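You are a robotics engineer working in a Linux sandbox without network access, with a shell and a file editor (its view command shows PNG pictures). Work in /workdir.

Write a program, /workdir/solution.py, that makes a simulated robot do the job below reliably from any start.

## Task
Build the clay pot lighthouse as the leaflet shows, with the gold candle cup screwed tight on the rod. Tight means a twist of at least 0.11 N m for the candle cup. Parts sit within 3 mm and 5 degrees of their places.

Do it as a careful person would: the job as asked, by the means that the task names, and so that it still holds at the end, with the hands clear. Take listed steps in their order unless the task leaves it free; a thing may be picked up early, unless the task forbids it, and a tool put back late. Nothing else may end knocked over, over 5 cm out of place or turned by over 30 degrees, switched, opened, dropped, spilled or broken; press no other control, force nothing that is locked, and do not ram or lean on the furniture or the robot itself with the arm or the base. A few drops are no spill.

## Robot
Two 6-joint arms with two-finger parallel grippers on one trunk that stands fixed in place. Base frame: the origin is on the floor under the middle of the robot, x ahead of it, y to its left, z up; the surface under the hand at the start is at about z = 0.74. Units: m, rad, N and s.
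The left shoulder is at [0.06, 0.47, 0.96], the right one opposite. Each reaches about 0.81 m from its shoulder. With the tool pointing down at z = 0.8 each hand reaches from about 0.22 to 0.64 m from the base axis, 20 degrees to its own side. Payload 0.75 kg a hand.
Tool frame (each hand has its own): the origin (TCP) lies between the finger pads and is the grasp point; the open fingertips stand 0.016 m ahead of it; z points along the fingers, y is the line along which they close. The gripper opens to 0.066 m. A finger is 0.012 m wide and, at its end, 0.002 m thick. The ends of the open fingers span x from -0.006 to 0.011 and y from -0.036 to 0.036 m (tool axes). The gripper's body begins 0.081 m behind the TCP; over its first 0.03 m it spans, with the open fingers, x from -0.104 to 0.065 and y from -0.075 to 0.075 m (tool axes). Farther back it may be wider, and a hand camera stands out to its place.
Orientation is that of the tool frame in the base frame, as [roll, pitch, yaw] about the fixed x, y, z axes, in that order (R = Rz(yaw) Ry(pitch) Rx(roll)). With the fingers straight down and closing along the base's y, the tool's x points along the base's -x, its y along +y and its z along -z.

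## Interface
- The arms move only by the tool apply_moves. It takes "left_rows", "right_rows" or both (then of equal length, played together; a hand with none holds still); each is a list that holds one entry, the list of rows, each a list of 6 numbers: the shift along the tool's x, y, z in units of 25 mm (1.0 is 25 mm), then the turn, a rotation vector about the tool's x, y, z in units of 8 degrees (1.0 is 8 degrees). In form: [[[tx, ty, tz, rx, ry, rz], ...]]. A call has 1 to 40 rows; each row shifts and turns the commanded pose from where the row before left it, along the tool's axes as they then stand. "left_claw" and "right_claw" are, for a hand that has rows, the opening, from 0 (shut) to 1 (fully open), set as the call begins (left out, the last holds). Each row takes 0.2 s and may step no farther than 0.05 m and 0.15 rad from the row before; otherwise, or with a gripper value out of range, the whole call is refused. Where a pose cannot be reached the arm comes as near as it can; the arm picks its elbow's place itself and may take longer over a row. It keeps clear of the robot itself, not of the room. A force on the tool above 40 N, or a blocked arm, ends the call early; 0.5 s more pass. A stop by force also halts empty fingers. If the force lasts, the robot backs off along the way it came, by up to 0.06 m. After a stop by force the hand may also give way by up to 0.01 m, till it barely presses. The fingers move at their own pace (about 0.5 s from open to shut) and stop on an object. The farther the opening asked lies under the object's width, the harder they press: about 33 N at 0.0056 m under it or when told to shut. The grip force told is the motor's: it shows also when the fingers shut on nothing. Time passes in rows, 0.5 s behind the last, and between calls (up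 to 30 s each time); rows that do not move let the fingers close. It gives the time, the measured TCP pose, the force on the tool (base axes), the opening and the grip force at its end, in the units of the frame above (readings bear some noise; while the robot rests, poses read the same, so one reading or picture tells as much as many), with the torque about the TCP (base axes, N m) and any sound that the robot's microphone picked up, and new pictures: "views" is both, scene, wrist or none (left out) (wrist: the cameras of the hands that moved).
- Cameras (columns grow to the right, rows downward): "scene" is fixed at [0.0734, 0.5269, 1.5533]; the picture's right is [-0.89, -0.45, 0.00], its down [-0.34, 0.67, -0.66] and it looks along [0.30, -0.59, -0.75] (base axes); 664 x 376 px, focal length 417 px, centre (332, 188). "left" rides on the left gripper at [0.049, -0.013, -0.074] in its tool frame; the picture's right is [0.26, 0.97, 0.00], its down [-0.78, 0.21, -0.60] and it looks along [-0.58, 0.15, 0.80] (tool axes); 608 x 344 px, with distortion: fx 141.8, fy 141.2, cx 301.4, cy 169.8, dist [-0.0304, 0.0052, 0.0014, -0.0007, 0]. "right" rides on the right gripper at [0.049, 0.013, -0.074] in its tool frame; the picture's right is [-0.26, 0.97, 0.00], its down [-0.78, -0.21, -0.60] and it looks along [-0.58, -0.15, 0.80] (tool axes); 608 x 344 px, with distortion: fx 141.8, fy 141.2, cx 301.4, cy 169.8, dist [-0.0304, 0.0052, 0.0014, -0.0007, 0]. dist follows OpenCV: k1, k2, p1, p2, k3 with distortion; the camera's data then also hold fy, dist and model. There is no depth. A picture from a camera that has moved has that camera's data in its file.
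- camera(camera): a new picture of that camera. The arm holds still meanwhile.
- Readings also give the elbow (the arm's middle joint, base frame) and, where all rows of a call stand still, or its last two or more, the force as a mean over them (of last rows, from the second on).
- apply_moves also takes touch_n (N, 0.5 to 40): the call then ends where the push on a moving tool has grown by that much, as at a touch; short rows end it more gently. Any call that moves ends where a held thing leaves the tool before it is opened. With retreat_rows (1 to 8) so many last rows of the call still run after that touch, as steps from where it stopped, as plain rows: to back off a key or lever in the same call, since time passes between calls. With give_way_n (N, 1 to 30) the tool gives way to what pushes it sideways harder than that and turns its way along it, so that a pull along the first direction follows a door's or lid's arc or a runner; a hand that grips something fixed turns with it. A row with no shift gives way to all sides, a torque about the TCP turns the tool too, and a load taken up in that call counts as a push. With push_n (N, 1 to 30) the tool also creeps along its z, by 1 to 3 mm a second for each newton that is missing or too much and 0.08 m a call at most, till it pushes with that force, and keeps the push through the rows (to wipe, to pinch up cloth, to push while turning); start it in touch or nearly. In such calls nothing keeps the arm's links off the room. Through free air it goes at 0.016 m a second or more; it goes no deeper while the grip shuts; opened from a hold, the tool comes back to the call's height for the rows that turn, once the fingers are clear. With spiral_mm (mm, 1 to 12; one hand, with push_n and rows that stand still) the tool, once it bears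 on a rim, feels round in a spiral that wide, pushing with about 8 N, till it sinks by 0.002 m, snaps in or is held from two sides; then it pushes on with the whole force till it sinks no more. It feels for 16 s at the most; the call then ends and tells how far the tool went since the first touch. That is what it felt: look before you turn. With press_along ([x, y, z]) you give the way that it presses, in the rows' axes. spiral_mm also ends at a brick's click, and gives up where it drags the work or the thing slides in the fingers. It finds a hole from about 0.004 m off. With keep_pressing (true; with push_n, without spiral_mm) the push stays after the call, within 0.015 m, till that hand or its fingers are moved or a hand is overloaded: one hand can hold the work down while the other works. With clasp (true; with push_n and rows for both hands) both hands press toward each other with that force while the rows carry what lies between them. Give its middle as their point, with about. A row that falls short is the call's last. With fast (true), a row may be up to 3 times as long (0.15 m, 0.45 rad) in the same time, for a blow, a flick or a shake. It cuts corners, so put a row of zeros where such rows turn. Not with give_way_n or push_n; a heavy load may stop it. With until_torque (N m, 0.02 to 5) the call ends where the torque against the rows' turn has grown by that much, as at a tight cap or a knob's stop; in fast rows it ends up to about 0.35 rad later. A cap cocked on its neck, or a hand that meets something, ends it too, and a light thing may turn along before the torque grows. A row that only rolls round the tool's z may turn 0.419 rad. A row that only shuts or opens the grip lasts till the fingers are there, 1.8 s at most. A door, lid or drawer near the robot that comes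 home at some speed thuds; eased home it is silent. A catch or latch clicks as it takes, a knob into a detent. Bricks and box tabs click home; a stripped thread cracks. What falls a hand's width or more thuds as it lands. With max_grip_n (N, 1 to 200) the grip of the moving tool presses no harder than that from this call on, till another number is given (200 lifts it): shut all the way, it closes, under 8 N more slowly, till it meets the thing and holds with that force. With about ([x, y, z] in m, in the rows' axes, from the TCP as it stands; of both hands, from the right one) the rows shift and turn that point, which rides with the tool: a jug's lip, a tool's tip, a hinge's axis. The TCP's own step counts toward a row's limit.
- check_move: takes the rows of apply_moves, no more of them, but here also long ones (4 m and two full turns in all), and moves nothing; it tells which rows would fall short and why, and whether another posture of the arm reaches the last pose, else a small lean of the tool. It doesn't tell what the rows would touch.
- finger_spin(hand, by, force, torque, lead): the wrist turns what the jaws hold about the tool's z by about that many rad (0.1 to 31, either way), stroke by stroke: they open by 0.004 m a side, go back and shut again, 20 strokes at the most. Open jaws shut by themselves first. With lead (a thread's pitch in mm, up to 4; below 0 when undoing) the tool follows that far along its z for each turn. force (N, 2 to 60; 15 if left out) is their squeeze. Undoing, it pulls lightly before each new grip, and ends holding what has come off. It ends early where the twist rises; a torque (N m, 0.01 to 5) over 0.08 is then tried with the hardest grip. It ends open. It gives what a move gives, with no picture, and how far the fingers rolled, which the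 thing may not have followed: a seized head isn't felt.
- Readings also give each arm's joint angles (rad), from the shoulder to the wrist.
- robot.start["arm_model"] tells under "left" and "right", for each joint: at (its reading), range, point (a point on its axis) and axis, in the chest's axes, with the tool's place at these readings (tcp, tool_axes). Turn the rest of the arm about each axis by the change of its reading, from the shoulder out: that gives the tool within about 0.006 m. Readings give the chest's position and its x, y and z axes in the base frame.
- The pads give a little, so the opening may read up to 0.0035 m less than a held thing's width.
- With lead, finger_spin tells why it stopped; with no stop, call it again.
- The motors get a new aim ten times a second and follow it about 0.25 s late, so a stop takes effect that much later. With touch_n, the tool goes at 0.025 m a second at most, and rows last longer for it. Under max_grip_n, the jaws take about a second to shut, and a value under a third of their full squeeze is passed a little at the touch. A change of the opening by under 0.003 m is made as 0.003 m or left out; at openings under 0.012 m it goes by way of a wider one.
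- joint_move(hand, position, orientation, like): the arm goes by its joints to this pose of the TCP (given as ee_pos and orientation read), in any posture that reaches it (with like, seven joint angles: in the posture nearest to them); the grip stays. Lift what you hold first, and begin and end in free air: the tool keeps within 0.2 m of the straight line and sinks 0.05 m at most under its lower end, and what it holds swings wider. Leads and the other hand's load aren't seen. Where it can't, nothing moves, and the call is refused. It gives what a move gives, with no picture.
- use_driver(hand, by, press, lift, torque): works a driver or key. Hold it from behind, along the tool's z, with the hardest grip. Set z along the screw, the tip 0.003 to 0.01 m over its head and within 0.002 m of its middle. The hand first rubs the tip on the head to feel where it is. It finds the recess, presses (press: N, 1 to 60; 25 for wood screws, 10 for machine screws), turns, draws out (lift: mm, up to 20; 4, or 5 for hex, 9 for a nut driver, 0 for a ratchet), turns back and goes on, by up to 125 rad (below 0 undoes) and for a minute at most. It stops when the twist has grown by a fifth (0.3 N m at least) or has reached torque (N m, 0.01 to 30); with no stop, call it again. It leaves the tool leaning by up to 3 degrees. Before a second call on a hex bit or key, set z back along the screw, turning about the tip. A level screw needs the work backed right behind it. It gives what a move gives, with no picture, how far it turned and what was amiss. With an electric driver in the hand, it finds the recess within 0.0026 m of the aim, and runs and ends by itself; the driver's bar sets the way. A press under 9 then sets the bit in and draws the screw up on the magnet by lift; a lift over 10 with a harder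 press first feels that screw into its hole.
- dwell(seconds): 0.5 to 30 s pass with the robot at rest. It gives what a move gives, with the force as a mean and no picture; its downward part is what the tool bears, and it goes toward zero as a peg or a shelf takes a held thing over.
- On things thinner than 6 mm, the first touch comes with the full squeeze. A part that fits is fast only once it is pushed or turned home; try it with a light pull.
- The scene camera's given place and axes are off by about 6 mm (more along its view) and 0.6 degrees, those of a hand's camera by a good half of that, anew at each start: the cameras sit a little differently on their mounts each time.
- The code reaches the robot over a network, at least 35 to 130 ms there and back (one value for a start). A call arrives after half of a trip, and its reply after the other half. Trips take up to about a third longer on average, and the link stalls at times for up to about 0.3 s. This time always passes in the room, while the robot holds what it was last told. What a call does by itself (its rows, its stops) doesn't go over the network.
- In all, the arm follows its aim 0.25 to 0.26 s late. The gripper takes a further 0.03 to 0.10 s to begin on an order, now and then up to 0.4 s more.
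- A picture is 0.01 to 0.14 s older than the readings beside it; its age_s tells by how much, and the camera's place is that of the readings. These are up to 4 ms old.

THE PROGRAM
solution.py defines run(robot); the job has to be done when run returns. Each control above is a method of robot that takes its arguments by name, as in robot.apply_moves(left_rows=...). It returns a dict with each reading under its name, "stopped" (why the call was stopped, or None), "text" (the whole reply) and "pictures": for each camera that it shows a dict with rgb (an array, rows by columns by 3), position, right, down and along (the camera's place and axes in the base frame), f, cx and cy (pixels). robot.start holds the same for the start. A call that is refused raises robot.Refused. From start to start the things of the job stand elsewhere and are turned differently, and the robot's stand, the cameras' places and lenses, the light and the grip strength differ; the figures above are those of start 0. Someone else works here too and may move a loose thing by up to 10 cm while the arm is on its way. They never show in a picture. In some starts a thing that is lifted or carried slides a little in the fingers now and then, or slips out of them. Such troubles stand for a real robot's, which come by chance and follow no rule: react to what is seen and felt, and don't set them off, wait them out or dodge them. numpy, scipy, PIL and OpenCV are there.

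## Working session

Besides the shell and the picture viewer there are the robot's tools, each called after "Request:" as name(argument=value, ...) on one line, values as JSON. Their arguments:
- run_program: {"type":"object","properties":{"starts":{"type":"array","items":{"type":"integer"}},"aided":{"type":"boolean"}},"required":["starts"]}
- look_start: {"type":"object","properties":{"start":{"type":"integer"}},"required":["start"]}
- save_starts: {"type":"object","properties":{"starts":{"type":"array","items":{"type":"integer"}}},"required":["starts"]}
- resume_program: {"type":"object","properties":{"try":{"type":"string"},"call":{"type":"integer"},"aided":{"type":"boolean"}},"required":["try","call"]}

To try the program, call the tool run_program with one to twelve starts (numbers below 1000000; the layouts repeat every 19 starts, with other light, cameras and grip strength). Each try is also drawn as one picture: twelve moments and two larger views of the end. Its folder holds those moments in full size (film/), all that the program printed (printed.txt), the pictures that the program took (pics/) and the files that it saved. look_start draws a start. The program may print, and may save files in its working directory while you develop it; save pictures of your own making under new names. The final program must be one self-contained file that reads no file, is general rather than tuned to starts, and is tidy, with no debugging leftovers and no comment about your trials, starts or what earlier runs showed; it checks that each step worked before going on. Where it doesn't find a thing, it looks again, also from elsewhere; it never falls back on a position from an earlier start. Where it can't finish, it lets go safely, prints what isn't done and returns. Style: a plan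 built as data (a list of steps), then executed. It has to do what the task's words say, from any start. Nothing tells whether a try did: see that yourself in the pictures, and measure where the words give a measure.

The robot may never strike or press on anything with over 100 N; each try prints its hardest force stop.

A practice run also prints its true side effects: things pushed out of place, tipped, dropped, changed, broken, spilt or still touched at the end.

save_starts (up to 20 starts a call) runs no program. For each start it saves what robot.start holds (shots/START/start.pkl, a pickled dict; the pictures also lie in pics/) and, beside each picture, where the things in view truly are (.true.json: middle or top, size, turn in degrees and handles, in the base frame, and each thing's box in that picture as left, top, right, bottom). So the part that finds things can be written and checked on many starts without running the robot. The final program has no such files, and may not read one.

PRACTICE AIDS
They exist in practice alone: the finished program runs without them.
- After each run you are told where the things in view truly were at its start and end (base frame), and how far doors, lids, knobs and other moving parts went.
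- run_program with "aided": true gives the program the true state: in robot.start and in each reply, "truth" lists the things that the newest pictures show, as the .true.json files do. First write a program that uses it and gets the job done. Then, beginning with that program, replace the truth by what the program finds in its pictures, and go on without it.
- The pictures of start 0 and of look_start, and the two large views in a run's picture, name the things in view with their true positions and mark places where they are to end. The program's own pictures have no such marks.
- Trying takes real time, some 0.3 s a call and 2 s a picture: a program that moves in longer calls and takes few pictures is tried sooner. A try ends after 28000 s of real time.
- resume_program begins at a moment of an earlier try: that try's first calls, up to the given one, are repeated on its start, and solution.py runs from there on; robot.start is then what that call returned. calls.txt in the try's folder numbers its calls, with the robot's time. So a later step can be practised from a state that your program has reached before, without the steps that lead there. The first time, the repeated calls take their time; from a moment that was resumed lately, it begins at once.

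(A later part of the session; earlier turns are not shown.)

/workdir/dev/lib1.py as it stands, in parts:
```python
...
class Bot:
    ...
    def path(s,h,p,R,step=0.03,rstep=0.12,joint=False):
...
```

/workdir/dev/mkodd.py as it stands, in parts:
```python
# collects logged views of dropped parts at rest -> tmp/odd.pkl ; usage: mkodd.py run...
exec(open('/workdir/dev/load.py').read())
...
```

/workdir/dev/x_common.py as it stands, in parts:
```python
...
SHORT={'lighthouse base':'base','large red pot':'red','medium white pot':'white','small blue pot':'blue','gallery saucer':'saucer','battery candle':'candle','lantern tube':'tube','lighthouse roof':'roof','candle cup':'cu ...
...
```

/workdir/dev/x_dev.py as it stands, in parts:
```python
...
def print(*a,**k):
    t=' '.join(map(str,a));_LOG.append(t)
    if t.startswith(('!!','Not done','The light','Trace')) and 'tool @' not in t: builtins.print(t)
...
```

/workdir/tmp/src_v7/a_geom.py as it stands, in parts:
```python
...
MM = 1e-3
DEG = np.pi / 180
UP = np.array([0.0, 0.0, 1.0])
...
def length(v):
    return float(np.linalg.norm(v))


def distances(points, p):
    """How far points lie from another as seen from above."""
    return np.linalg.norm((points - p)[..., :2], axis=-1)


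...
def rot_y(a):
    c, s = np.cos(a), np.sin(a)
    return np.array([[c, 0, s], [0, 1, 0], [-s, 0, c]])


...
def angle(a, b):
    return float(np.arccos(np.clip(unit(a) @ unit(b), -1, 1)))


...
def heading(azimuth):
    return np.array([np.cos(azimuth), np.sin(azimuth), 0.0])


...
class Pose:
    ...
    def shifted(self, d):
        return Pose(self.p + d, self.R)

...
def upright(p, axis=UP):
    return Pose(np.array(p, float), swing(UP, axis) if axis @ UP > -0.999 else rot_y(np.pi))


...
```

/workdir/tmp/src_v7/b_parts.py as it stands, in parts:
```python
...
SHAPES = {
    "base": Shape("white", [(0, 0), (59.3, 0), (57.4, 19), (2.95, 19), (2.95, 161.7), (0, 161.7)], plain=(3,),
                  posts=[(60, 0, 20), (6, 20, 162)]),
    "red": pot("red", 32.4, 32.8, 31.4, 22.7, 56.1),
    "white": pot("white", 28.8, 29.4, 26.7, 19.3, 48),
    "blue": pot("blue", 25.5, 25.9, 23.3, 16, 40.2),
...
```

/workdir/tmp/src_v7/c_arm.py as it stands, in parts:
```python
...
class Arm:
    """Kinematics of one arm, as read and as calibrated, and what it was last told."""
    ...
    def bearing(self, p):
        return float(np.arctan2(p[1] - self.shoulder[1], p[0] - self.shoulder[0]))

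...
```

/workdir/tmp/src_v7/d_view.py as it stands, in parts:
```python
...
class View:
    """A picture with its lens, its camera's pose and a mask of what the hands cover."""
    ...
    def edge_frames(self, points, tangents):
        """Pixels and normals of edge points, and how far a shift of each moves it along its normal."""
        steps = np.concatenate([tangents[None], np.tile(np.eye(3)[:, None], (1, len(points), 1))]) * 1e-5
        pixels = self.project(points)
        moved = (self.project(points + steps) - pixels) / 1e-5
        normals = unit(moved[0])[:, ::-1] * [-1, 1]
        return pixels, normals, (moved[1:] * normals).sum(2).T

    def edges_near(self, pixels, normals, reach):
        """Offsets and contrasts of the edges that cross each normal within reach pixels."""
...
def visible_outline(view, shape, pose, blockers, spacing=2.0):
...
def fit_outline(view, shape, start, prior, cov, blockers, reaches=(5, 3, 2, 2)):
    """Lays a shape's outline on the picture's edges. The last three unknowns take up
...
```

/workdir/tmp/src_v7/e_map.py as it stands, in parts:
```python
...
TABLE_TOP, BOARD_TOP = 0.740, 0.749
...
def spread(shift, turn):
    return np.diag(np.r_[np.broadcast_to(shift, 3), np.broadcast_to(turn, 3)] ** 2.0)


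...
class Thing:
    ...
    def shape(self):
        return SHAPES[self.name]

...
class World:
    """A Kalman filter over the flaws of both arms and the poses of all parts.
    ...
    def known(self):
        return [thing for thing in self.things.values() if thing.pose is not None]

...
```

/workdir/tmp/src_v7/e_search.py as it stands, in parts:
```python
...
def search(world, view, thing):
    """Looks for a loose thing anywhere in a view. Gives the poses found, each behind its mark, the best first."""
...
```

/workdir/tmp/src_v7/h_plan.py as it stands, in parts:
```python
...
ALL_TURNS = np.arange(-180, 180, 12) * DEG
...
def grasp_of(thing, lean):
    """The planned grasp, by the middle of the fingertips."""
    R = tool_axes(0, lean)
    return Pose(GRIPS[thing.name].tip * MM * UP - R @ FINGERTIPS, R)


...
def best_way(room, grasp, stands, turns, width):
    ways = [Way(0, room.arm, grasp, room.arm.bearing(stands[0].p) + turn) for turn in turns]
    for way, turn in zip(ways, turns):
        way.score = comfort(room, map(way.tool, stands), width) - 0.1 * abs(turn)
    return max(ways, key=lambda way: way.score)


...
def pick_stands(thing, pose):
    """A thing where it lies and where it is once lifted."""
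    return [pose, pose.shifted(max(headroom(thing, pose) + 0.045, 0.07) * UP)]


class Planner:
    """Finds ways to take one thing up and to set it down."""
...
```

```bash
cd /workdir && sed -n 1,125p src/d_view.py; cat dev/load.py
```

```text
# ---------------------------------------------------------------- pictures

USUAL_SWELL = np.array([-0.28, 0, 0])


def camera_pose(picture):
    u, _, v = np.linalg.svd(np.array([picture["right"], picture["down"], picture["along"]], float).T)
    return Pose(np.array(picture["position"], float), u @ v)


def filled(mask):
    """A mask with its holes filled, such as the glare within a rim."""
    rims = cv2.findContours(mask.astype(np.uint8), cv2.RETR_EXTERNAL, cv2.CHAIN_APPROX_SIMPLE)[0]
    return cv2.drawContours(np.zeros(mask.shape, np.uint8), rims, -1, 1, cv2.FILLED) > 0


class View:
    """A picture with its lens, its camera's pose and a mask of what the hands cover."""

    def __init__(self, picture, pose=None):
        self.pose = camera_pose(picture) if pose is None else pose
        self.raw = np.asarray(picture["rgb"], np.float32)
        self.image = cv2.GaussianBlur(255 * (self.raw / 255) ** 1.7, (0, 0), 0.6)
        self.focal = np.array([picture["f"], picture.get("fy", picture["f"])], float)
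        self.centre = np.array([picture["cx"], picture["cy"]], float)
        self.dist = np.array(picture.get("dist", np.zeros(5)), float)
        self.mask = np.zeros(self.raw.shape[:2], np.uint8)
        colour = cv2.GaussianBlur(self.raw, (0, 0), 0.7) + 10
        self.level = colour[..., 1] - 10
        self.redness, self.blueness = np.log(colour[..., 0] / colour[..., 1]), np.log(colour[..., 2] / colour[..., 1])

    def painted(self, paint):
        """Masks of the pixels of one colour, from a lenient reading of it to a strict one."""
        red, blue, level = self.redness, self.blueness, self.level
        grey = (red > -0.17) & (red < 0.25) & (blue < 0.14)
        return {"red": lambda: [(red > t) & (blue > -0.45) for t in (0.3, 0.55)],
                "blue": lambda: [blue > t for t in (0.06, 0.18)],
                "yellow": lambda: [(blue < -t) & (red < 0.5) for t in (0.24, 0.34, 0.48, 0.75)]
                + [filled((blue < -t) & (red > -0.05)) for t in (0.13, 0.2)],
                "white": lambda: [grey & (level > 130) & (blue > -t) for t in (0.24, 0.17, 0.12, 0.08, 0.04)],
                "dark": lambda: [grey & (blue > -0.25) & (level < t) for t in (190, 150, 115)],
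                "green": lambda: [(red < -0.17) & (blue < 0.02)]}[paint]()

    def silhouette(self, points):
        """The mask of the convex body with these corners."""
        mask = np.zeros_like(self.mask)
        if self.depth(points).min() > 0.01:
            cv2.fillConvexPoly(mask, cv2.convexHull(np.round(self.project(points) * 8).astype(np.int32)), 1, shift=3)
        return mask

    def depth(self, points):
        return (points - self.pose.p) @ self.pose.axis

    def project(self, points):
        local = (points - self.pose.p) @ self.pose.R
        xy = local[..., :2] / np.maximum(local[..., 2:], 1e-4)
        xy /= np.maximum(np.linalg.norm(xy, axis=-1, keepdims=True) / 4, 1)
        x, y = xy[..., 0], xy[..., 1]
        k1, k2, p1, p2, k3 = self.dist
        rr = x * x + y * y
        gain = 1 + rr * (k1 + rr * (k2 + rr * k3))
        return np.stack([x * gain + 2 * p1 * x * y + p2 * (rr + 2 * x * x),
                         y * gain + 2 * p2 * x * y + p1 * (rr + 2 * y * y)], -1) * self.focal + self.centre

    def rays(self, pixels):
        lens = np.array([[self.focal[0], 0, self.centre[0]], [0, self.focal[1], self.centre[1]], [0, 0, 1]])
        xy = cv2.undistortPoints(np.asarray(pixels, float).reshape(-1, 1, 2), lens, self.dist)[:, 0]
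        return unit(np.c_[xy, np.ones(len(xy))]) @ self.pose.R.T

    def pixel_size(self, point):
        """Metres that a pixel spans at a point."""
        return max(self.depth(point), 0.5 * length(point - self.pose.p)) / self.focal[0]

    def cover(self, corners, margin=2):
        """Masks the convex body with these corners."""
        pairs = np.array(list(itertools.combinations(corners, 2)))
        points = (pairs[:, :1] + np.linspace(0, 1, 9)[:, None] * (pairs[:, 1:] - pairs[:, :1])).reshape(-1, 3)
        points = points[self.depth(points) > 4 * MM]
        if len(points) > 2:
            hull = cv2.convexHull(np.round(self.project(points)).astype(np.int32))
            cv2.fillConvexPoly(self.mask, hull, 1)
            cv2.polylines(self.mask, [hull], True, 1, 2 * margin + 1)

    def clear(self, pixels):
        rows, cols = self.mask.shape
        x, y = pixels[..., 0], pixels[..., 1]
        inside = (x > 2) & (x < cols - 3) & (y > 2) & (y < rows - 3)
        return inside & (self.mask[np.clip(y + 0.5, 0, rows - 1).astype(int),
                                   np.clip(x + 0.5, 0, cols - 1).astype(int)] == 0)

    def sample(self, pixels, image=None):
        grid = pixels.reshape(len(pixels), -1, 2).astype(np.float32)
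        values = cv2.remap(self.image if image is None else image, grid, None, cv2.INTER_LINEAR,
                           borderMode=cv2.BORDER_REPLICATE)
        return values.reshape(*pixels.shape[:-1], -1)

    def edge_frames(self, points, tangents):
        """Pixels and normals of edge points, and how far a shift of each moves it along its normal."""
        steps = np.concatenate([tangents[None], np.tile(np.eye(3)[:, None], (1, len(points), 1))]) * 1e-5
        pixels = self.project(points)
        moved = (self.project(points + steps) - pixels) / 1e-5
        normals = unit(moved[0])[:, ::-1] * [-1, 1]
        return pixels, normals, (moved[1:] * normals).sum(2).T

    def edges_near(self, pixels, normals, reach):
        """Offsets and contrasts of the edges that cross each normal within reach pixels."""
        s = np.arange(-reach - 1, reach + 1.01, 0.5)
        along = normals[:, ::-1] * [1, -1]
        grid = (pixels[:, None, None] + s[:, None, None] * normals[:, None, None]
                + np.array([-1.3, 0, 1.3])[:, None] * along[:, None, None])
        colour = self.sample(grid).mean(2)
        change = colour[:, 2:] - colour[:, :-2]
        g = np.linalg.norm(change - 0.5 * change.mean(2, keepdims=True), axis=2)
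        before, mid, after = g[:, :-2], g[:, 1:-1], g[:, 2:]
        offsets = s[2:-2] + 0.25 * (before - after) / np.minimum(before - 2 * mid + after, -1e-6)
        peak = (mid >= before) & (mid > after)
        return np.where(peak, offsets, 0), np.where(peak, mid, 0)


def align(rows, offsets, contrast, weight, info, pull, widths):
    """Fits linear rows to the edges found, under a Gaussian prior, narrowing the tolerance.
    Gives the step, and each row's matched offset and share."""
    x = np.zeros(rows.shape[1])
import glob
for f in sorted(glob.glob('/workdir/src/*.py'))+['/workdir/dev/x_common.py']: exec(compile(open(f).read(),f,'exec'))
```

```bash
cd /workdir && for d in runs/032_* runs/033_*; do echo "## $d"; grep -h '^!!\|^Not done\|^The light' $d/dev.txt | cut -c1-170 | awk '!s[substr($0,1,60)]++' | head -12; done
```

```text
## runs/032_start57
!! drop red from [0.441 0.032 0.882] at 14/28 base [ 0.417 -0.088] -> [0.37, 0.037, 0.777] tilt 102
!! put on the red pot: the held thing left the tool @69
!! put on the red pot: the red cannot be reached @94
!! put on the red pot: the red cannot be reached @99
!! put on the red pot: the red cannot be reached @104
!! put on the red pot: the red cannot be reached @109
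!! put on the red pot: the red cannot be reached @114
Not done: put on the red pot; put on the white pot; put on the blue pot; put on the saucer; start the cup on the rod; screw the cup tight; put the candle in the cup; put 
## runs/032_start60
!! drop red from [0.484 0.181 0.881] at 3/13 base [0.409 0.087] -> [0.489, 0.163, 0.777] tilt 0
!! put on the red pot: the held thing left the tool @47
!! drop white from [0.395 0.067 0.949] at 20/23 base [0.408 0.087] -> [0.202, -0.171, 0.764] tilt 105
!! put on the white pot: the held thing left the tool @134
!! put on the white pot: the white is not where it was @158
!! put on the white pot: the white cannot be reached @183
!! put on the white pot: the white cannot be reached @208
!! put on the white pot: the white cannot be reached @233
!! put on the white pot: the white cannot be reached @258
Not done: put on the white pot; put on the blue pot; put on the saucer; start the cup on the rod; screw the cup tight; put the candle in the cup; put the tube over the ca
## runs/032_start62
!! drop red from [0.37 0.19 0.86] at 13/33 base [ 0.386 -0.057] -> [0.471, 0.375, 0.768] tilt 103
!! put on the red pot: the held thing left the tool @41
!! put on the red pot: the red cannot be reached @66
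!! put on the red pot: the red cannot be reached @91
!! put on the red pot: the red cannot be reached @116
!! put on the red pot: the red cannot be reached @141
!! put on the red pot: the red cannot be reached @166
Not done: put on the red pot; put on the white pot; put on the blue pot; put on the saucer; start the cup on the rod; screw the cup tight; put the candle in the cup; put 
## runs/032_start64
!! drop red from [0.436 0.281 0.834] at 4/29 base [0.394 0.054] -> [0.393, 0.394, 0.774] tilt 160
!! put on the red pot: the held thing left the tool @64
!! put on the red pot: the red cannot be reached @89
!! put on the red pot: the red cannot be reached @94
!! put on the red pot: the red cannot be reached @99
!! put on the red pot: the red cannot be reached @104
!! put on the red pot: the red cannot be reached @109
Not done: put on the red pot; put on the white pot; put on the blue pot; put on the saucer; start the cup on the rod; screw the cup tight; put the candle in the cup; put 
## runs/032_start67
!! drop red from [ 0.439 -0.023  0.896] at 7/16 base [ 0.475 -0.131] -> [0.432, -0.03, 0.777] tilt 0
!! put on the red pot: the held thing left the tool @66
!! drop white from [ 0.442 -0.157  0.952] at 15/20 base [ 0.475 -0.13 ] -> [0.206, -0.228, 0.764] tilt 180
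!! put on the white pot: the held thing left the tool @161
!! put on the white pot: the white is not where it was @190
!! put on the white pot: the white is not where it was @240
!! put on the white pot: the white is not where it was @270
!! put on the white pot: the white is not where it was @300
!! find the parts: nowhere in sight: white @365
!! put on the white pot: the white is not where it was @435
Not done: put on the white pot; put on the blue pot; put on the saucer; start the cup on the rod; screw the cup tight; put the candle in the cup; put the tube over the ca
## runs/032_start69
!! drop red from [ 0.468 -0.067  0.955] at 17/24 base [ 0.45  -0.086] -> [0.451, -0.085, 0.881] tilt 40
!! put on the red pot: the held thing left the tool @46
!! drop white from [ 0.402 -0.19   0.881] at 7/21 base [ 0.45  -0.086] -> [0.347, -0.29, 0.774] tilt 106
!! put on the white pot: the held thing left the tool @144
!! drop blue from [ 0.447 -0.082  0.945] at 33/34 base [ 0.451 -0.087] -> [0.451, -0.084, 0.877] tilt 0
!! put on the blue pot: the held thing left the tool @281
!! drop saucer from [ 0.438 -0.162  0.935] at 11/20 base [ 0.451 -0.088] -> [0.439, -0.162, 0.766] tilt 22
!! put on the saucer: the held thing left the tool @309
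!! drop cup from [ 0.45  -0.088  0.954] at 11/12 base [ 0.45  -0.087] -> [0.437, -0.078, 0.916] tilt 27
!! start the cup on the rod: the held thing left the tool @394
!! drop candle from [ 0.422 -0.165  0.935] at 11/21 base [ 0.448 -0.087] -> [0.421, -0.165, 0.765] tilt 0
!! put the candle in the cup: the held thing left the tool @768
## runs/033_start59
!! drop saucer from [ 0.442 -0.168  0.892] at 4/15 base [ 0.415 -0.073] -> [0.441, -0.168, 0.755] tilt 0
!! put on the saucer: the held thing left the tool @216
!! put on the saucer: the saucer cannot be reached @235
!! drop cup from [ 0.416 -0.076  0.956] at 11/12 base [ 0.416 -0.075] -> [0.414, -0.073, 0.918] tilt 0
!! start the cup on the rod: the held thing left the tool @322
!! drop candle from [ 0.464 -0.178  0.978] at 11/16 base [ 0.405 -0.082] -> [0.44, -0.197, 0.768] tilt 90
!! put the candle in the cup: the held thing left the tool @600
!! put the candle in the cup: the candle cannot be reached @622
!! drop tube from [0.419 0.017 0.937] at 8/17 base [ 0.406 -0.082] -> [0.417, 0.019, 0.779] tilt 0
!! put the tube over the candle: the held thing left the tool @734
!! drop roof from [ 0.378 -0.141  0.994] at 14/21 base [ 0.406 -0.082] -> [0.287, -0.286, 0.77] tilt 0
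!! put the roof on the tube: the held thing left the tool @825
## runs/033_start61
!! drop saucer from [ 0.414 -0.146  0.969] at 12/15 base [ 0.368 -0.103] -> [0.451, -0.141, 0.755] tilt 180
!! put on the saucer: the held thing left the tool @187
!! put on the saucer: the saucer cannot be reached @209
!! put on the saucer: the saucer cannot be reached @214
Not done: put on the saucer; start the cup on the rod; screw the cup tight; put the candle in the cup; put the tube over the candle; put the roof on the tube; draw the ha
## runs/033_start64
!! drop saucer from [0.398 0.062 0.968] at 23/25 base [0.398 0.062] -> [0.396, 0.067, 0.903] tilt 0
!! put on the saucer: the held thing left the tool @205
!! drop cup from [0.318 0.009 0.954] at 10/15 base [0.398 0.063] -> [0.316, 0.011, 0.76] tilt 0
!! start the cup on the rod: the held thing left the tool @237
!! start the cup on the rod: the cup could not be taken up @323
Not done: start the cup on the rod; screw the cup tight; put the candle in the cup; put the tube over the candle; put the roof on the tube; draw the hands back
## runs/033_start66
!! drop saucer from [ 0.41  -0.154  0.958] at 9/15 base [ 0.456 -0.112] -> [0.406, -0.17, 0.765] tilt 21
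!! put on the saucer: the held thing left the tool @257
!! put on the saucer: the saucer cannot be reached @282
!! put on the saucer: the saucer cannot be reached @288
Not done: put on the saucer; start the cup on the rod; screw the cup tight; put the candle in the cup; put the tube over the candle; put the roof on the tube; draw the ha
## runs/033_start68
!! drop saucer from [0.337 0.006 0.958] at 18/25 base [0.368 0.058] -> [0.319, 0.0, 0.766] tilt 22
!! put on the saucer: the held thing left the tool @202
!! put on the saucer: the saucer cannot be reached @226
!! put on the saucer: the saucer could not be taken up @269
Not done: put on the saucer; start the cup on the rod; screw the cup tight; put the candle in the cup; put the tube over the candle; put the roof on the tube; draw the ha
## runs/033_start70
!! drop saucer from [0.332 0.028 0.944] at 24/25 base [0.337 0.035] -> [0.295, -0.008, 0.768] tilt 153
!! put on the saucer: the held thing left the tool @194
!! put on the saucer: the saucer cannot be reached @218
!! put on the saucer: the saucer cannot be reached @223
Not done: put on the saucer; start the cup on the rod; screw the cup tight; put the candle in the cup; put the tube over the candle; put the roof on the tube; draw the ha
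## runs/033_start72
!! drop saucer from [ 0.576 -0.305  0.852] at 2/13 base [ 0.481 -0.131] -> [0.58, -0.315, 0.755] tilt 0
!! put on the saucer: the held thing left the tool @202
!! drop cup from [ 0.458 -0.013  0.912] at 13/29 base [ 0.481 -0.132] -> [0.459, -0.049, 0.76] tilt 0
!! start the cup on the rod: the held thing left the tool @269
!! put the candle in the cup: the candle is not where it was @590
!! drop candle from [ 0.527 -0.365  0.939] at 5/15 base [ 0.475 -0.139] -> [0.544, -0.357, 0.765] tilt 0
!! put the candle in the cup: the held thing left the tool @632
!! drop tube from [0.38  0.041 0.868] at 2/15 base [ 0.476 -0.138] -> [0.385, 0.042, 0.779] tilt 0
!! put the tube over the candle: the held thing left the tool @701
!! drop roof from [ 0.58  -0.241  0.846] at 1/13 base [ 0.475 -0.139] -> [0.577, -0.237, 0.77] tilt 0
!! put the roof on the tube: the held thing left the tool @769
The lighthouse is built.
## runs/033_start75
!! put on the red pot: stopped in row 7 (left hand): the held thing left the tool; the commanded pose is now the measured one @64
!! drop saucer from [ 0.42  -0.334  0.813] at 1/28 base [0.367 0.06 ] -> [0.419, -0.332, 0.746] tilt 0
!! put on the saucer: the held thing left the tool @230
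!! drop cup from [0.33  0.108 0.96 ] at 19/24 base [0.367 0.061] -> [0.206, 0.275, 0.751] tilt 180
!! start the cup on the rod: the held thing left the tool @301
!! start the cup on the rod: the cup could not be taken up @382
!! start the cup on the rod: the cup cannot be reached @420
Not done: start the cup on the rod; screw the cup tight; put the candle in the cup; put the tube over the candle; put the roof on the tube; draw the hands back
```

```bash
cd /workdir && for d in runs/0*; do case $d in runs/032*|runs/033*) continue;; esac; f=$d/dev.txt; [ -f $f ] || f=$d/printed.txt; grep -H -m3 'left the tool\|slipped out' $f 2>/dev/null | grep -v '   #' | cut -c1-200; done; ls runs | wc -l; du -sh runs; df -h /workdir | tail -1
```

```text
runs/019_start0/dev.txt:<run_path>.Stop: stopped in row 1 (left hand): the held thing left the tool; the commanded pose is now the measured one
runs/023_start4/dev.txt:!! put on the saucer: stopped in row 6 (right hand): the held thing left the tool; the commanded pose is now the measured one @179
runs/023_start4/dev.txt:Could not put on the saucer: stopped in row 6 (right hand): the held thing left the tool; the commanded pose is now the measured one
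runs/024_start0/dev.txt:!! put the tube over the candle: stopped in row 7 (right hand): the held thing left the tool; the commanded pose is now the measured one @615
runs/024_start0/dev.txt:Could not put the tube over the candle: stopped in row 7 (right hand): the held thing left the tool; the commanded pose is now the measured one
runs/024_start1/dev.txt:!! put on the red pot: stopped in row 6 (left hand): the held thing left the tool; the commanded pose is now the measured one @69
runs/024_start1/dev.txt:Could not put on the red pot: stopped in row 6 (left hand): the held thing left the tool; the commanded pose is now the measured one
runs/024_start14/dev.txt:!! put the roof on the tube: stopped in row 6 (right hand): the held thing left the tool; the commanded pose is now the measured one @629
runs/024_start14/dev.txt:Could not put the roof on the tube: stopped in row 6 (right hand): the held thing left the tool; the commanded pose is now the measured one
runs/025_start56/dev.txt:!! put the roof on the tube: stopped in row 1 (right hand): the held thing left the tool; the commanded pose is now the measured one @703
runs/025_start56/dev.txt:Could not put the roof on the tube: stopped in row 1 (right hand): the held thing left the tool; the commanded pose is now the measured one
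runs/030_start131/printed.txt:Could not put on the red pot: stopped in row 18 (left hand): the held thing left the tool; the commanded pose is now the measured one
runs/031_start119/dev.txt:!! put on the red pot: stopped in row 36 (left hand): the held thing left the tool; the commanded pose is now the measured one @43
runs/031_start119/dev.txt:Could not put on the red pot: stopped in row 36 (left hand): the held thing left the tool; the commanded pose is now the measured one
106
12G	runs
/dev/vda        252G   19G   63G  23% /
```

```bash
cd /workdir && cat > dev/slips.py <<'EOF'
exec(open('/workdir/dev/load.py').read())
import sys,os
for d in sys.argv[1:]:
    d='runs/'+d
    if not os.path.exists(d+'/log.pkl'): print(d,'no log');continue
    L=pickle.load(open(d+'/log.pkl','rb'))
    for n,(k,kw,r) in enumerate(L):
        if 'left the tool' in str(r.get('stopped')):
            side='left' if 'left hand' in r['stopped'] else 'right'
            g=max(i for i in range(n) if L[i][1].get(side+'_claw')==0)
            P=lambda i:np.array(L[i][2][side+'_ee_pos'])
            print(d,'@',n,'grip@',g,'dt %.1f'%(r['clock']-L[g][2]['clock']),'moved',(P(n)-P(g))*1e3,'before',(P(n-1)-P(g))*1e3)
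            w=L[g][2][side+'_width'];T={}
            for i in range(n+12):
                if i>=len(L):break
                for t in L[i][2].get('truth',[]) or []:
                    if t['name'] in SHORT:T.setdefault(SHORT[t['name']],{})[i]=t
            for name,h in T.items():
                a=[h[i] for i in h if i<=g];b=[h[i] for i in h if i>n]
                if a and b and length(np.array(a[-1]['centre'])-b[-1]['centre'])>.002: print('    ',name,a[-1]['centre'],'->',b[-1]['centre'],b[-1]['tilt'])
    del L
EOF
OMP_NUM_THREADS=1 python3 dev/slips.py 019_start0 023_start4 024_start0 024_start1 024_start14 025_start56 031_start119 033_start75; head -c 600 runs/030_start131/calls.txt; grep -n 'left the' runs/030_start131/calls.txt | cut -c1-200
```

```text
1 2.6 s apply_moves
2 3.3 s joint_move
3 5.1 s apply_moves
4 5.8 s joint_move
5 6.6 s apply_moves
6 8.3 s apply_moves
7 9.1 s joint_move
8 10.9 s apply_moves
9 11.6 s joint_move
10 12.4 s apply_moves
11 15.1 s apply_moves
12 15.9 s joint_move
13 18.6 s apply_moves
14 19.3 s joint_move
15 20.0 s apply_moves
16 22.0 s apply_moves
17 22.8 s joint_move
18 24.5 s apply_moves
19 25.3 s joint_move
20 26.0 s apply_moves
21 35.2 s apply_moves
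22 36.0 s joint_move
23 39.0 s apply_moves
24 39.7 s joint_move
25 40.4 s apply_moves
26 42.4 s apply_moves
27 43.2 s apply_moves
28 43.9 s apply_moves
29 44.7 s Traceback (most recent call last):
  File "/workdir/dev/slips.py", line 10, in <module>
    g=max(i for i in range(n) if L[i][1].get(side+'_claw')==0)
ValueError: max() iterable argument is empty
```

```bash
cd /workdir && OMP_NUM_THREADS=1 python3 dev/slips.py 023_start4 024_start0 024_start1 024_start14 025_start56 031_start119 033_start75
```

```text
runs/023_start4 @ 179 grip@ 178 dt 2.7 moved [-1.7 -0.5 37. ] before [0. 0. 0.]
runs/024_start0 @ 615 grip@ 614 dt 2.8 moved [ 2.   0.5 46.3] before [0. 0. 0.]
     tube [0.36, 0.086, 0.78] -> [0.358, 0.085, 0.779] 0
runs/024_start0 @ 672 grip@ 671 dt 3.0 moved [ 1.1 -1.4 61.9] before [0. 0. 0.]
     roof [0.443, -0.208, 0.77] -> [0.442, -0.21, 0.77] 0
runs/024_start1 @ 69 grip@ 68 dt 2.6 moved [ 0.4  0.5 36.2] before [0. 0. 0.]
     red [0.508, 0.165, 0.777] -> [0.508, 0.168, 0.777] 0
runs/024_start14 @ 629 grip@ 626 dt 5.7 moved [13.7 52.7 90.3] before [-0.8  0.4 71.2]
     roof [0.355, -0.32, 0.761] -> [0.35, -0.306, 0.761] 0
runs/025_start56 @ 703 grip@ 689 dt 23.5 moved [-144.3  303.4  219.5] before [-143.9  300.9  222.1]
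     roof [0.515, -0.24, 0.77] -> [0.361, 0.069, 0.976] 0
runs/031_start119 @ 43 grip@ 40 dt 11.9 moved [  95.2 -374.4  194.7] before [-2.7  0.9 68.4]
     red [0.286, 0.318, 0.768] -> [0.386, -0.056, 0.881] 42
runs/033_start75 @ 64 grip@ 63 dt 2.8 moved [ 0.4  1.2 45.2] before [0. 0. 0.]
     red [0.495, 0.207, 0.777] -> [0.493, 0.208, 0.777] 0
```

```bash
cd /workdir && mkdir -p tmp/src_v8 && cp src/*.py tmp/src_v8/ && cat > dev/t_side.py <<'EOF'
exec(open('/workdir/dev/load.py').read())
import sys,time
if len(sys.argv)>1: exec(sys.argv[1])
start=pickle.load(open('shots/1/start.pkl','rb'))
W=World([Arm(a,start) for a in('left','right')]);W.board=upright([.45,0,BOARD_TOP]);W.base.pose=upright([.42,-.08,BOARD_TOP])
def resting(shape,spot,axis):
    pose=upright([0,0,0],axis);b=pose(shape.body);return pose.shifted(spot-np.r_[b.mean(0)[:2],b[:,2].min()])
for name in ('red','white','blue','saucer','cup','candle','tube','roof'):
    t=W.things[name];t.upset=True;P=Planner(W,t);print(name,np.round(np.array(t.shape.side_tilts)/DEG))
    lam=np.arange(-64,65,8)*DEG;ok={}
    for arm in W.arms:
        for l in lam:
            ok[arm.name,l]=max(best_way(P.rooms[arm.name],grasp_of(t,l),pick_stands(t,upright(s)),ALL_TURNS[::2],.066).score for s in ([.3,.1,BOARD_TOP],[.42,.12,BOARD_TOP],[.3,-.2,BOARD_TOP]))
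    print('  upright lam',[int(round(l/DEG)) for l in lam if np.isfinite(ok['left',l])])
    for spot in ([.3,.05,BOARD_TOP],[.42,.15,BOARD_TOP],[.45,.33,TABLE_TOP]):
        row=''
        for az in np.arange(0,360,20)*DEG:
            tilt=max(t.shape.side_tilts);st=resting(t.shape,np.array(spot),np.cos(tilt)*UP+np.sin(tilt)*heading(az));best=-np.inf
            for (a,l),s in ok.items():
                if np.isfinite(s) and abs(l)>tilt-70*DEG:
                    room=P.rooms[a];b=room.arm.bearing(st.p)
                    best=max(best,best_way(room,grasp_of(t,l),pick_stands(t,st),az-b+(np.pi if l<0 else 0)+np.array([0,12,-12,24,-24])*DEG,.066).score)
            row+='#' if np.isfinite(best) else '.'
        print('   ',spot[:2],row)
EOF
OMP_NUM_THREADS=1 python3 dev/t_side.py > tmp/o1.txt & OMP_NUM_THREADS=1 python3 dev/t_side.py "JOINT_LOW[3]=-2.9;JOINT_HIGH[3]=2.9" > tmp/o2.txt; wait; paste tmp/o1.txt tmp/o2.txt | cut -c1-200
```

```text
red [ 88. 103.]	red [ 88. 103.]
  upright lam [-56, -48, -40, -32, -24, -16, -8, 0, 8, 16, 24, 32, 40, 48, 56, 64]	  upright lam [-56, -48, -40, -32, -24, -16, -8, 0, 8, 16, 24, 32, 40, 48, 56, 64]
    [0.3, 0.05] ######......######	    [0.3, 0.05] #######.....######
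    [0.42, 0.15] .######.########..	    [0.42, 0.15] .###############..
    [0.45, 0.33] ########.#########	    [0.45, 0.33] ##################
white [ 87. 105.]	white [ 87. 105.]
  upright lam [-56, -48, -40, -32, -24, -16, -8, 0, 8, 16, 24, 32, 40, 48, 56, 64]	  upright lam [-56, -48, -40, -32, -24, -16, -8, 0, 8, 16, 24, 32, 40, 48, 56, 64]
    [0.3, 0.05] ######.......###.#	    [0.3, 0.05] #######.....####.#
    [0.42, 0.15] .######.#######...	    [0.42, 0.15] .##############...
    [0.45, 0.33] ########.#########	    [0.45, 0.33] ##################
blue [ 88. 109.]	blue [ 88. 109.]
  upright lam [-48, -40, -32, -24, -16, -8, 0, 8, 16, 24, 32, 40, 48, 56, 64]	  upright lam [-48, -40, -32, -24, -16, -8, 0, 8, 16, 24, 32, 40, 48, 56, 64]
    [0.3, 0.05] ######.......###.#	    [0.3, 0.05] #######.....####.#
    [0.42, 0.15] ..#####.#######...	    [0.42, 0.15] ..#############...
    [0.45, 0.33] ########.#########	    [0.45, 0.33] ##################
saucer [90.]	saucer [90.]
  upright lam [-40, -32, -24, -16, -8, 0, 8, 16, 24, 32, 40]	  upright lam [-40, -32, -24, -16, -8, 0, 8, 16, 24, 32, 40]
    [0.3, 0.05] #####........#####	    [0.3, 0.05] #######.....######
    [0.42, 0.15] .#####...######...	    [0.42, 0.15] .##############...
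    [0.45, 0.33] #######...#######.	    [0.45, 0.33] #################.
cup [54. 90.]	cup [54. 90.]
  upright lam [-48, -40, -32, -24, -16, -8, 0, 8, 16, 24, 32, 40, 48, 56]	  upright lam [-48, -40, -32, -24, -16, -8, 0, 8, 16, 24, 32, 40, 48, 56]
    [0.3, 0.05] #######.....######	    [0.3, 0.05] #######.....######
    [0.42, 0.15] ################..	    [0.42, 0.15] ################..
    [0.45, 0.33] ########.#########	    [0.45, 0.33] ##################
candle [90.]	candle [90.]
  upright lam [-48, -40, -32, -24, -16, -8, 0, 8, 16, 24, 32, 40, 48]	  upright lam [-48, -40, -32, -24, -16, -8, 0, 8, 16, 24, 32, 40, 48]
    [0.3, 0.05] ######......######	    [0.3, 0.05] #######.....######
    [0.42, 0.15] #######.#######...	    [0.42, 0.15] ###############...
    [0.45, 0.33] #######...########	    [0.45, 0.33] ##################
tube [90.]	tube [90.]
  upright lam [-56, -48, -40, -32, -24, -16, -8, 0, 8, 16, 24, 32, 40, 48, 56, 64]	  upright lam [-56, -48, -40, -32, -24, -16, -8, 0, 8, 16, 24, 32, 40, 48, 56, 64]
    [0.3, 0.05] #######....#######	    [0.3, 0.05] #######....#######
    [0.42, 0.15] ##################	    [0.42, 0.15] ##################
    [0.45, 0.33] ##################	    [0.45, 0.33] ##################
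roof [127.  44.]	roof [127.  44.]
  upright lam [-56, -48, -40, -32, -24, -16, -8, 0, 8, 16, 24, 32, 40, 48, 56, 64]	  upright lam [-56, -48, -40, -32, -24, -16, -8, 0, 8, 16, 24, 32, 40, 48, 56, 64]
    [0.3, 0.05] ..................	    [0.3, 0.05] ..................
    [0.42, 0.15] ..................	    [0.42, 0.15] ..................
    [0.45, 0.33] ..................	    [0.45, 0.33] ..................
```

```bash
cd /workdir && sed -n 125,215p src/d_view.py
```

```text
    x = np.zeros(rows.shape[1])
    strength = contrast ** 2 / (contrast ** 2 + 6.0 ** 2) * np.sqrt(contrast / (contrast.max(1, keepdims=True) + 1e-6))
    for width in widths:
        odds = strength * np.exp(-0.5 * ((offsets - (rows @ x)[:, None]) / width) ** 2)
        total = odds.sum(1) + 1e-9
        target = (odds * offsets).sum(1) / total
        share = total / (total + 0.12)
        w = weight * share / max(width, 0.5) ** 2
        x = np.linalg.solve(rows.T @ (rows * w[:, None]) + info, rows.T @ (w * target) + pull)
    return x, target, share


@dataclass
class Sighting:
    """What one picture tells about the pose of one thing; support is the share of its rim that
    met an edge, detail how closely all its lines did."""
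    pose: Pose
    info: np.ndarray
    pull: np.ndarray
    support: float
    detail: float


def visible_outline(view, shape, pose, blockers, spacing=2.0):
    middle = pose([0, 0, shape.height / 2])
    points, tangents, side = shape.outline(pose, view.pose.p, spacing * view.pixel_size(middle))
    keep = view.clear(view.project(points)) & (view.depth(points) > 0.02)
    for other, other_pose in blockers:
        if keep.any():
            keep[keep] = ~other.hides(other_pose, points[keep], view.pose.p)
    return points[keep], tangents[keep], side[keep]


def fit_outline(view, shape, start, prior, cov, blockers, reaches=(5, 3, 2, 2)):
    """Lays a shape's outline on the picture's edges. The last three unknowns take up
    the blur's swelling and a common shift of the edges."""
    pose, extra = start, USUAL_SWELL
    info = np.zeros((9, 9))
    info[:6, :6], info[6:, 6:] = np.linalg.inv(cov), np.diag([0.15 ** -2, 0.1 ** -2, 0.1 ** -2])
    for reach in reaches:
        points, tangents, side = visible_outline(view, shape, pose, blockers)
        if np.count_nonzero(side) < 10:
            return None
        pixels, normals, gain = view.edge_frames(points, tangents)
        offsets, contrast = view.edges_near(pixels, normals, reach)
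        rows = np.c_[gain, np.cross(points - pose.p, gain), side, normals]
        offsets = offsets - (rows[:, 6:] @ extra)[:, None]
        weight = np.where(side == 0, 0.4, 1.0)
        widths = np.geomspace(reach / 2, max(reach / 5, 0.5), 4)
        x, target, share = align(rows, offsets, contrast, weight, info,
                                 info @ np.r_[pose.to(prior), USUAL_SWELL - extra], widths)
        pose, extra = pose.nudged(x), extra + x[6:]
    error = target - rows @ x
    w = weight * share / 0.5 ** 2
    H, g = rows.T @ (rows * w[:, None]), rows.T @ (w * error)
    H[6:, 6:] += info[6:, 6:]
    g[6:] += info[6:, 6:] @ (USUAL_SWELL - extra)
    drop = H[:6, 6:] @ np.linalg.inv(H[6:, 6:])
    met = (share > 0.6) & (abs(error) < 0.8)
    return Sighting(pose, H[:6, :6] - drop @ H[6:, :6], g[:6] - drop @ g[6:], met[side != 0].mean(),
                    np.mean(share * np.exp(-2 * error ** 2)))


def best_shift(view, shape, pose, cov, blockers):
    """Slides the outline over the picture, as far as the pose is in doubt, to where it meets most edges."""
    points, tangents, side = visible_outline(view, shape, pose, blockers, 3.0)
    if np.count_nonzero(side) < 8:
        return pose
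    middle = points.mean(0)
    axes = np.array(across(unit(middle - view.pose.p)))
    lateral = axes @ carry_over(middle - pose.p)[:3]
    spread = lateral @ cov @ lateral.T
    size = view.pixel_size(middle)
    span = min(3 * np.sqrt(np.linalg.eigvalsh(spread)[1]), 24 * size)
    if span < 2.5 * size:
        return pose
    ticks = np.linspace(-span, span, 2 * int(span / size / 1.5) + 3)
    grid = np.stack(np.meshgrid(ticks, ticks), -1).reshape(-1, 2)
    _, normals, _ = view.edge_frames(points, tangents)
    pixels = view.project(points + (grid @ axes)[:, None])
    along = normals[:, ::-1] * [1, -1]
    cross, parallel = (np.linalg.norm(view.sample(pixels + 1.5 * d) - view.sample(pixels - 1.5 * d), axis=2)
                       for d in (normals, along))
    score = np.where(view.clear(pixels), (cross - parallel) / (cross + parallel + 20), 0.15)
    score = np.average(score, axis=1, weights=np.where(side == 0, 0.4, 1.0))
    doubt = ((grid @ np.linalg.inv(spread)) * grid).sum(1)
    return pose.shifted(grid[np.argmax(score - 0.008 * doubt)] @ axes)


def calibrate_mount(arm, pictures):
    """Finds the camera's true place on the hand from the edges of the open fingers."""
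```

```bash
cd /workdir && OMP_NUM_THREADS=1 python3 dev/t_odd.py "name=='saucer'" | cut -c1-220
```

```text
032_start69 saucer tilt 22 base 75 z 0.766: | 319l 1.20 t21 e2 | 326r 1.40 t20 e8 | 331r 1.74 t13 e9 | 334r 1.51 t24 e7 | 340r 1.41 t24 e3
033_start59 saucer tilt 0 base 98 z 0.755: | 226l 1.33 t1 e1 | 233r 1.54 t0 e2 | 243r - | 246r 1.32 t0 e1
033_start61 saucer tilt 180 base 91 z 0.755: | 197l - | 204r 1.55 t0 e10 | 209r 1.63 t15 e10
033_start64 saucer tilt 0 base 6 z 0.903: | 215l - | 252r - | 259l - | 263l - | 275l -
033_start66 saucer tilt 21 base 76 z 0.765: | 267l - | 268r 1.21 t34 e6 | 274r 1.55 t20 e8 | 279r 1.68 t5 e8 | 282r 1.42 t18 e3
033_start68 saucer tilt 22 base 76 z 0.766: | 212l 1.42 t22 e4 | 219r 1.34 t23 e7 | 226l 1.67 t11 e9 | 236r 1.44 t28 e9 | 241l 1.53 t17 e13
033_start70 saucer tilt 153 base 60 z 0.768: | 204l 1.32 t26 e2 | 211r 1.27 t25 e2 | 218l 1.59 t12 e5
033_start72 saucer tilt 0 base 208 z 0.755: | 207r 1.59 t6 e9 | 210r 1.63 t1 e4 | 215r 1.48 t1 e5
033_start75 saucer tilt 0 base 396 z 0.746: | 235r 1.81 t3 e5 | 238r 1.73 t0 e5 | 244r 1.45 t0 e5
```

View /workdir/tmp/a.png

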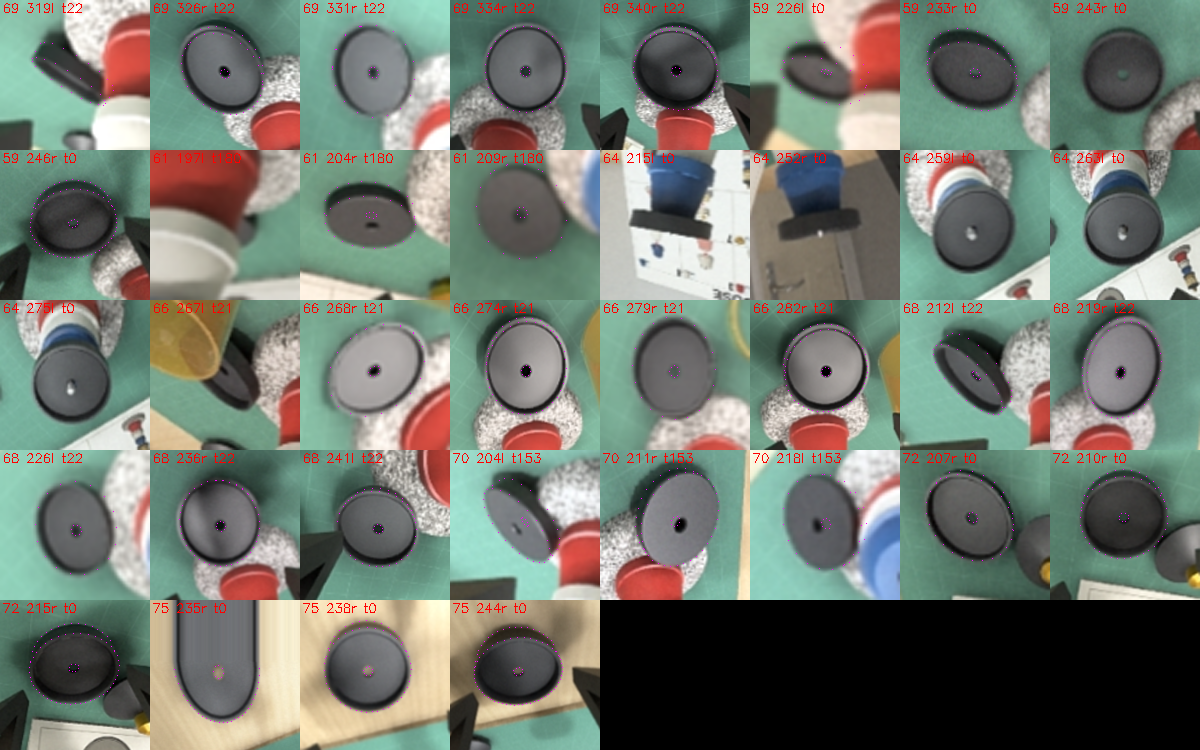

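```bash
cd /workdir && cat > dev/t_flip.py <<'EOF'
exec(open('/workdir/dev/load.py').read())
import sys,copy
S=pickle.load(open('tmp/odd.pkl','rb'))
start=pickle.load(open('shots/1/start.pkl','rb'))
sh=SHAPES['saucer']
def only(r):
    s=copy.copy(sh);s.rings=r;return s
def match(v,s,pose,bl):
    P,T,side=visible_outline(v,s,pose,bl,1.0)
    k=abs(T@pose.axis)<.1;P,T=P[k],T[k]
    if len(P)<3: return 0,0
    px,n,_=v.edge_frames(P,T);o,c=v.edges_near(px,n,2)
    c=(c*np.exp(-.5*(o/.8)**2)).max(1)
    return np.mean(c**2/(c**2+6**2)),len(P)
for run,n,side,name,t,pic,cam,poses,mask,board in S:
    if name!='saucer' or run.endswith('64'): continue
    W=World([Arm(a,start) for a in('left','right')]);W.board=Pose(*board)
    for k,p in poses.items():
        if k!=name:
            W.things[k].pose=Pose(*p)
            if k!='base' and distances(p[0],poses['base'][0])<.01:W.things[k].seat=p[0][2]-poses['base'][0][2]
    th=W.things[name];th.upset=True
    v=View(pic,Pose(*cam));v.mask=np.unpackbits(mask).reshape(v.mask.shape);v.arm=W.arms[0]
    f=search(W,v,th)
    if not f: continue
    bl=[(o.shape,o.pose) for o in W.known()]
    p=f[0][1];line=f'{run[-2:]} {n}{side[0]} t{t["tilt"]:3} view {angle(v.pose.p-p.p,p.axis)/DEG:3.0f} d {length(v.pose.p-p.p):.2f}'
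    for pose in (p,Pose(p([0,0,sh.height]),p.R@rot_y(np.pi))):
        g=fit_outline(v,sh,pose,pose,spread(4*MM,6*DEG),bl);g2=fit_outline(v,only([0,1,2,4,5]),pose,pose,spread(4*MM,6*DEG),bl)
        line+=' | det %.2f fine %.2f hole %.2f/%2d crease %.2f/%3d'%(g.detail,g2.detail,*match(v,only([0,5]),g2.pose,bl),*match(v,only([4]),g2.pose,bl))
    print(line)
EOF
OMP_NUM_THREADS=1 python3 dev/t_flip.py
```

```text
69 319l t 22 view  76 d 0.29 | det 0.61 fine 0.62 hole 0.00/ 0 crease 0.63/ 28 | det 0.61 fine 0.54 hole 0.24/12 crease 0.00/  0
69 326r t 22 view  30 d 0.20 | det 0.53 fine 0.52 hole 0.72/28 crease 0.79/ 69 | det 0.54 fine 0.49 hole 0.15/28 crease 0.00/  0
69 331r t 22 view   6 d 0.38 | det 0.84 fine 0.70 hole 0.93/14 crease 0.70/ 39 | det 0.82 fine 0.79 hole 0.92/14 crease 0.00/  0
69 334r t 22 view  11 d 0.17 | det 0.79 fine 0.81 hole 0.82/30 crease 0.86/106 | det 0.82 fine 0.77 hole 0.80/30 crease 0.00/  0
69 340r t 22 view  25 d 0.13 | det 0.59 fine 0.48 hole 0.37/36 crease 0.15/ 90 | det 0.58 fine 0.52 hole 0.01/36 crease 0.00/  0
59 226l t  0 view  60 d 0.32 | det 0.62 fine 0.62 hole 0.22/12 crease 0.56/ 31 | det 0.71 fine 0.60 hole 0.04/12 crease 0.00/  0
59 233r t  0 view  43 d 0.21 | det 0.73 fine 0.65 hole 0.21/26 crease 0.26/ 72 | det 0.74 fine 0.70 hole 0.05/26 crease 0.00/  0
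59 246r t  0 view  37 d 0.11 | det 0.54 fine 0.43 hole 0.13/40 crease 0.20/ 84 | det 0.54 fine 0.50 hole 0.04/40 crease 0.00/  0
61 204r t180 view  53 d 0.26 | det 0.70 fine 0.53 hole 0.01/16 crease 0.01/ 52 | det 0.75 fine 0.74 hole 0.63/16 crease 0.00/  0
61 209r t180 view   5 d 0.37 | det 0.72 fine 0.58 hole 0.49/14 crease 0.50/ 59 | det 0.71 fine 0.66 hole 0.42/14 crease 0.00/  0
66 268r t 21 view   6 d 0.40 | det 0.78 fine 0.75 hole 0.98/14 crease 0.87/ 28 | det 0.76 fine 0.75 hole 0.98/16 crease 0.00/  0
66 274r t 21 view  20 d 0.19 | det 0.71 fine 0.71 hole 0.85/30 crease 0.95/ 52 | det 0.70 fine 0.66 hole 0.55/30 crease 0.00/  0
66 279r t 21 view   1 d 0.36 | det 0.75 fine 0.60 hole 0.59/16 crease 0.50/ 45 | det 0.75 fine 0.73 hole 0.62/20 crease 0.00/  0
66 282r t 21 view  28 d 0.15 | det 0.57 fine 0.60 hole 0.78/34 crease 0.93/ 80 | det 0.58 fine 0.53 hole 0.06/34 crease 0.00/  0
68 212l t 22 view  63 d 0.25 | det 0.73 fine 0.73 hole 0.67/16 crease 0.77/ 51 | det 0.76 fine 0.71 hole 0.08/16 crease 0.00/  0
68 219r t 22 view  28 d 0.20 | det 0.65 fine 0.62 hole 0.82/30 crease 0.87/ 58 | det 0.64 fine 0.60 hole 0.06/28 crease 0.00/  0
68 226l t 22 view   0 d 0.37 | det 0.81 fine 0.60 hole 0.83/16 crease 0.68/ 56 | det 0.78 fine 0.79 hole 0.83/16 crease 0.00/  0
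68 236r t 22 view  12 d 0.16 | det 0.55 fine 0.59 hole 0.66/34 crease 0.75/ 91 | det 0.55 fine 0.62 hole 0.74/34 crease 0.00/  0
68 241l t 22 view  19 d 0.18 | det 0.67 fine 0.65 hole 0.70/28 crease 0.73/ 70 | det 0.63 fine 0.61 hole 0.44/26 crease 0.00/  0
70 204l t153 view  61 d 0.25 | det 0.61 fine 0.48 hole 0.01/15 crease 0.04/ 53 | det 0.65 fine 0.65 hole 0.79/16 crease 0.00/  0
70 211r t153 view  32 d 0.20 | det 0.56 fine 0.43 hole 0.20/22 crease 0.04/ 78 | det 0.58 fine 0.54 hole 0.50/26 crease 0.00/  0
70 218l t153 view  22 d 0.35 | det 0.74 fine 0.51 hole 0.35/12 crease 0.12/ 48 | det 0.74 fine 0.56 hole 0.41/16 crease 0.00/  0
72 207r t  0 view  21 d 0.27 | det 0.67 fine 0.66 hole 0.49/20 crease 0.71/ 65 | det 0.70 fine 0.67 hole 0.67/20 crease 0.00/  0
72 210r t  0 view  28 d 0.16 | det 0.73 fine 0.55 hole 0.17/30 crease 0.06/ 82 | det 0.73 fine 0.69 hole 0.04/30 crease 0.00/  0
72 215r t  0 view  37 d 0.12 | det 0.61 fine 0.46 hole 0.20/38 crease 0.09/ 82 | det 0.60 fine 0.55 hole 0.03/38 crease 0.00/  0
75 235r t  0 view   6 d 0.16 | det 0.83 fine 0.60 hole 0.64/44 crease 0.62/ 81 | det 0.84 fine 0.83 hole 0.66/52 crease 0.00/  0
75 238r t  0 view  27 d 0.15 | det 0.77 fine 0.62 hole 0.75/34 crease 0.46/ 84 | det 0.76 fine 0.72 hole 0.12/34 crease 0.00/  0
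75 244r t  0 view  40 d 0.11 | det 0.73 fine 0.59 hole 0.38/44 crease 0.19/ 82 | det 0.74 fine 0.69 hole 0.06/42 crease 0.00/  0
```

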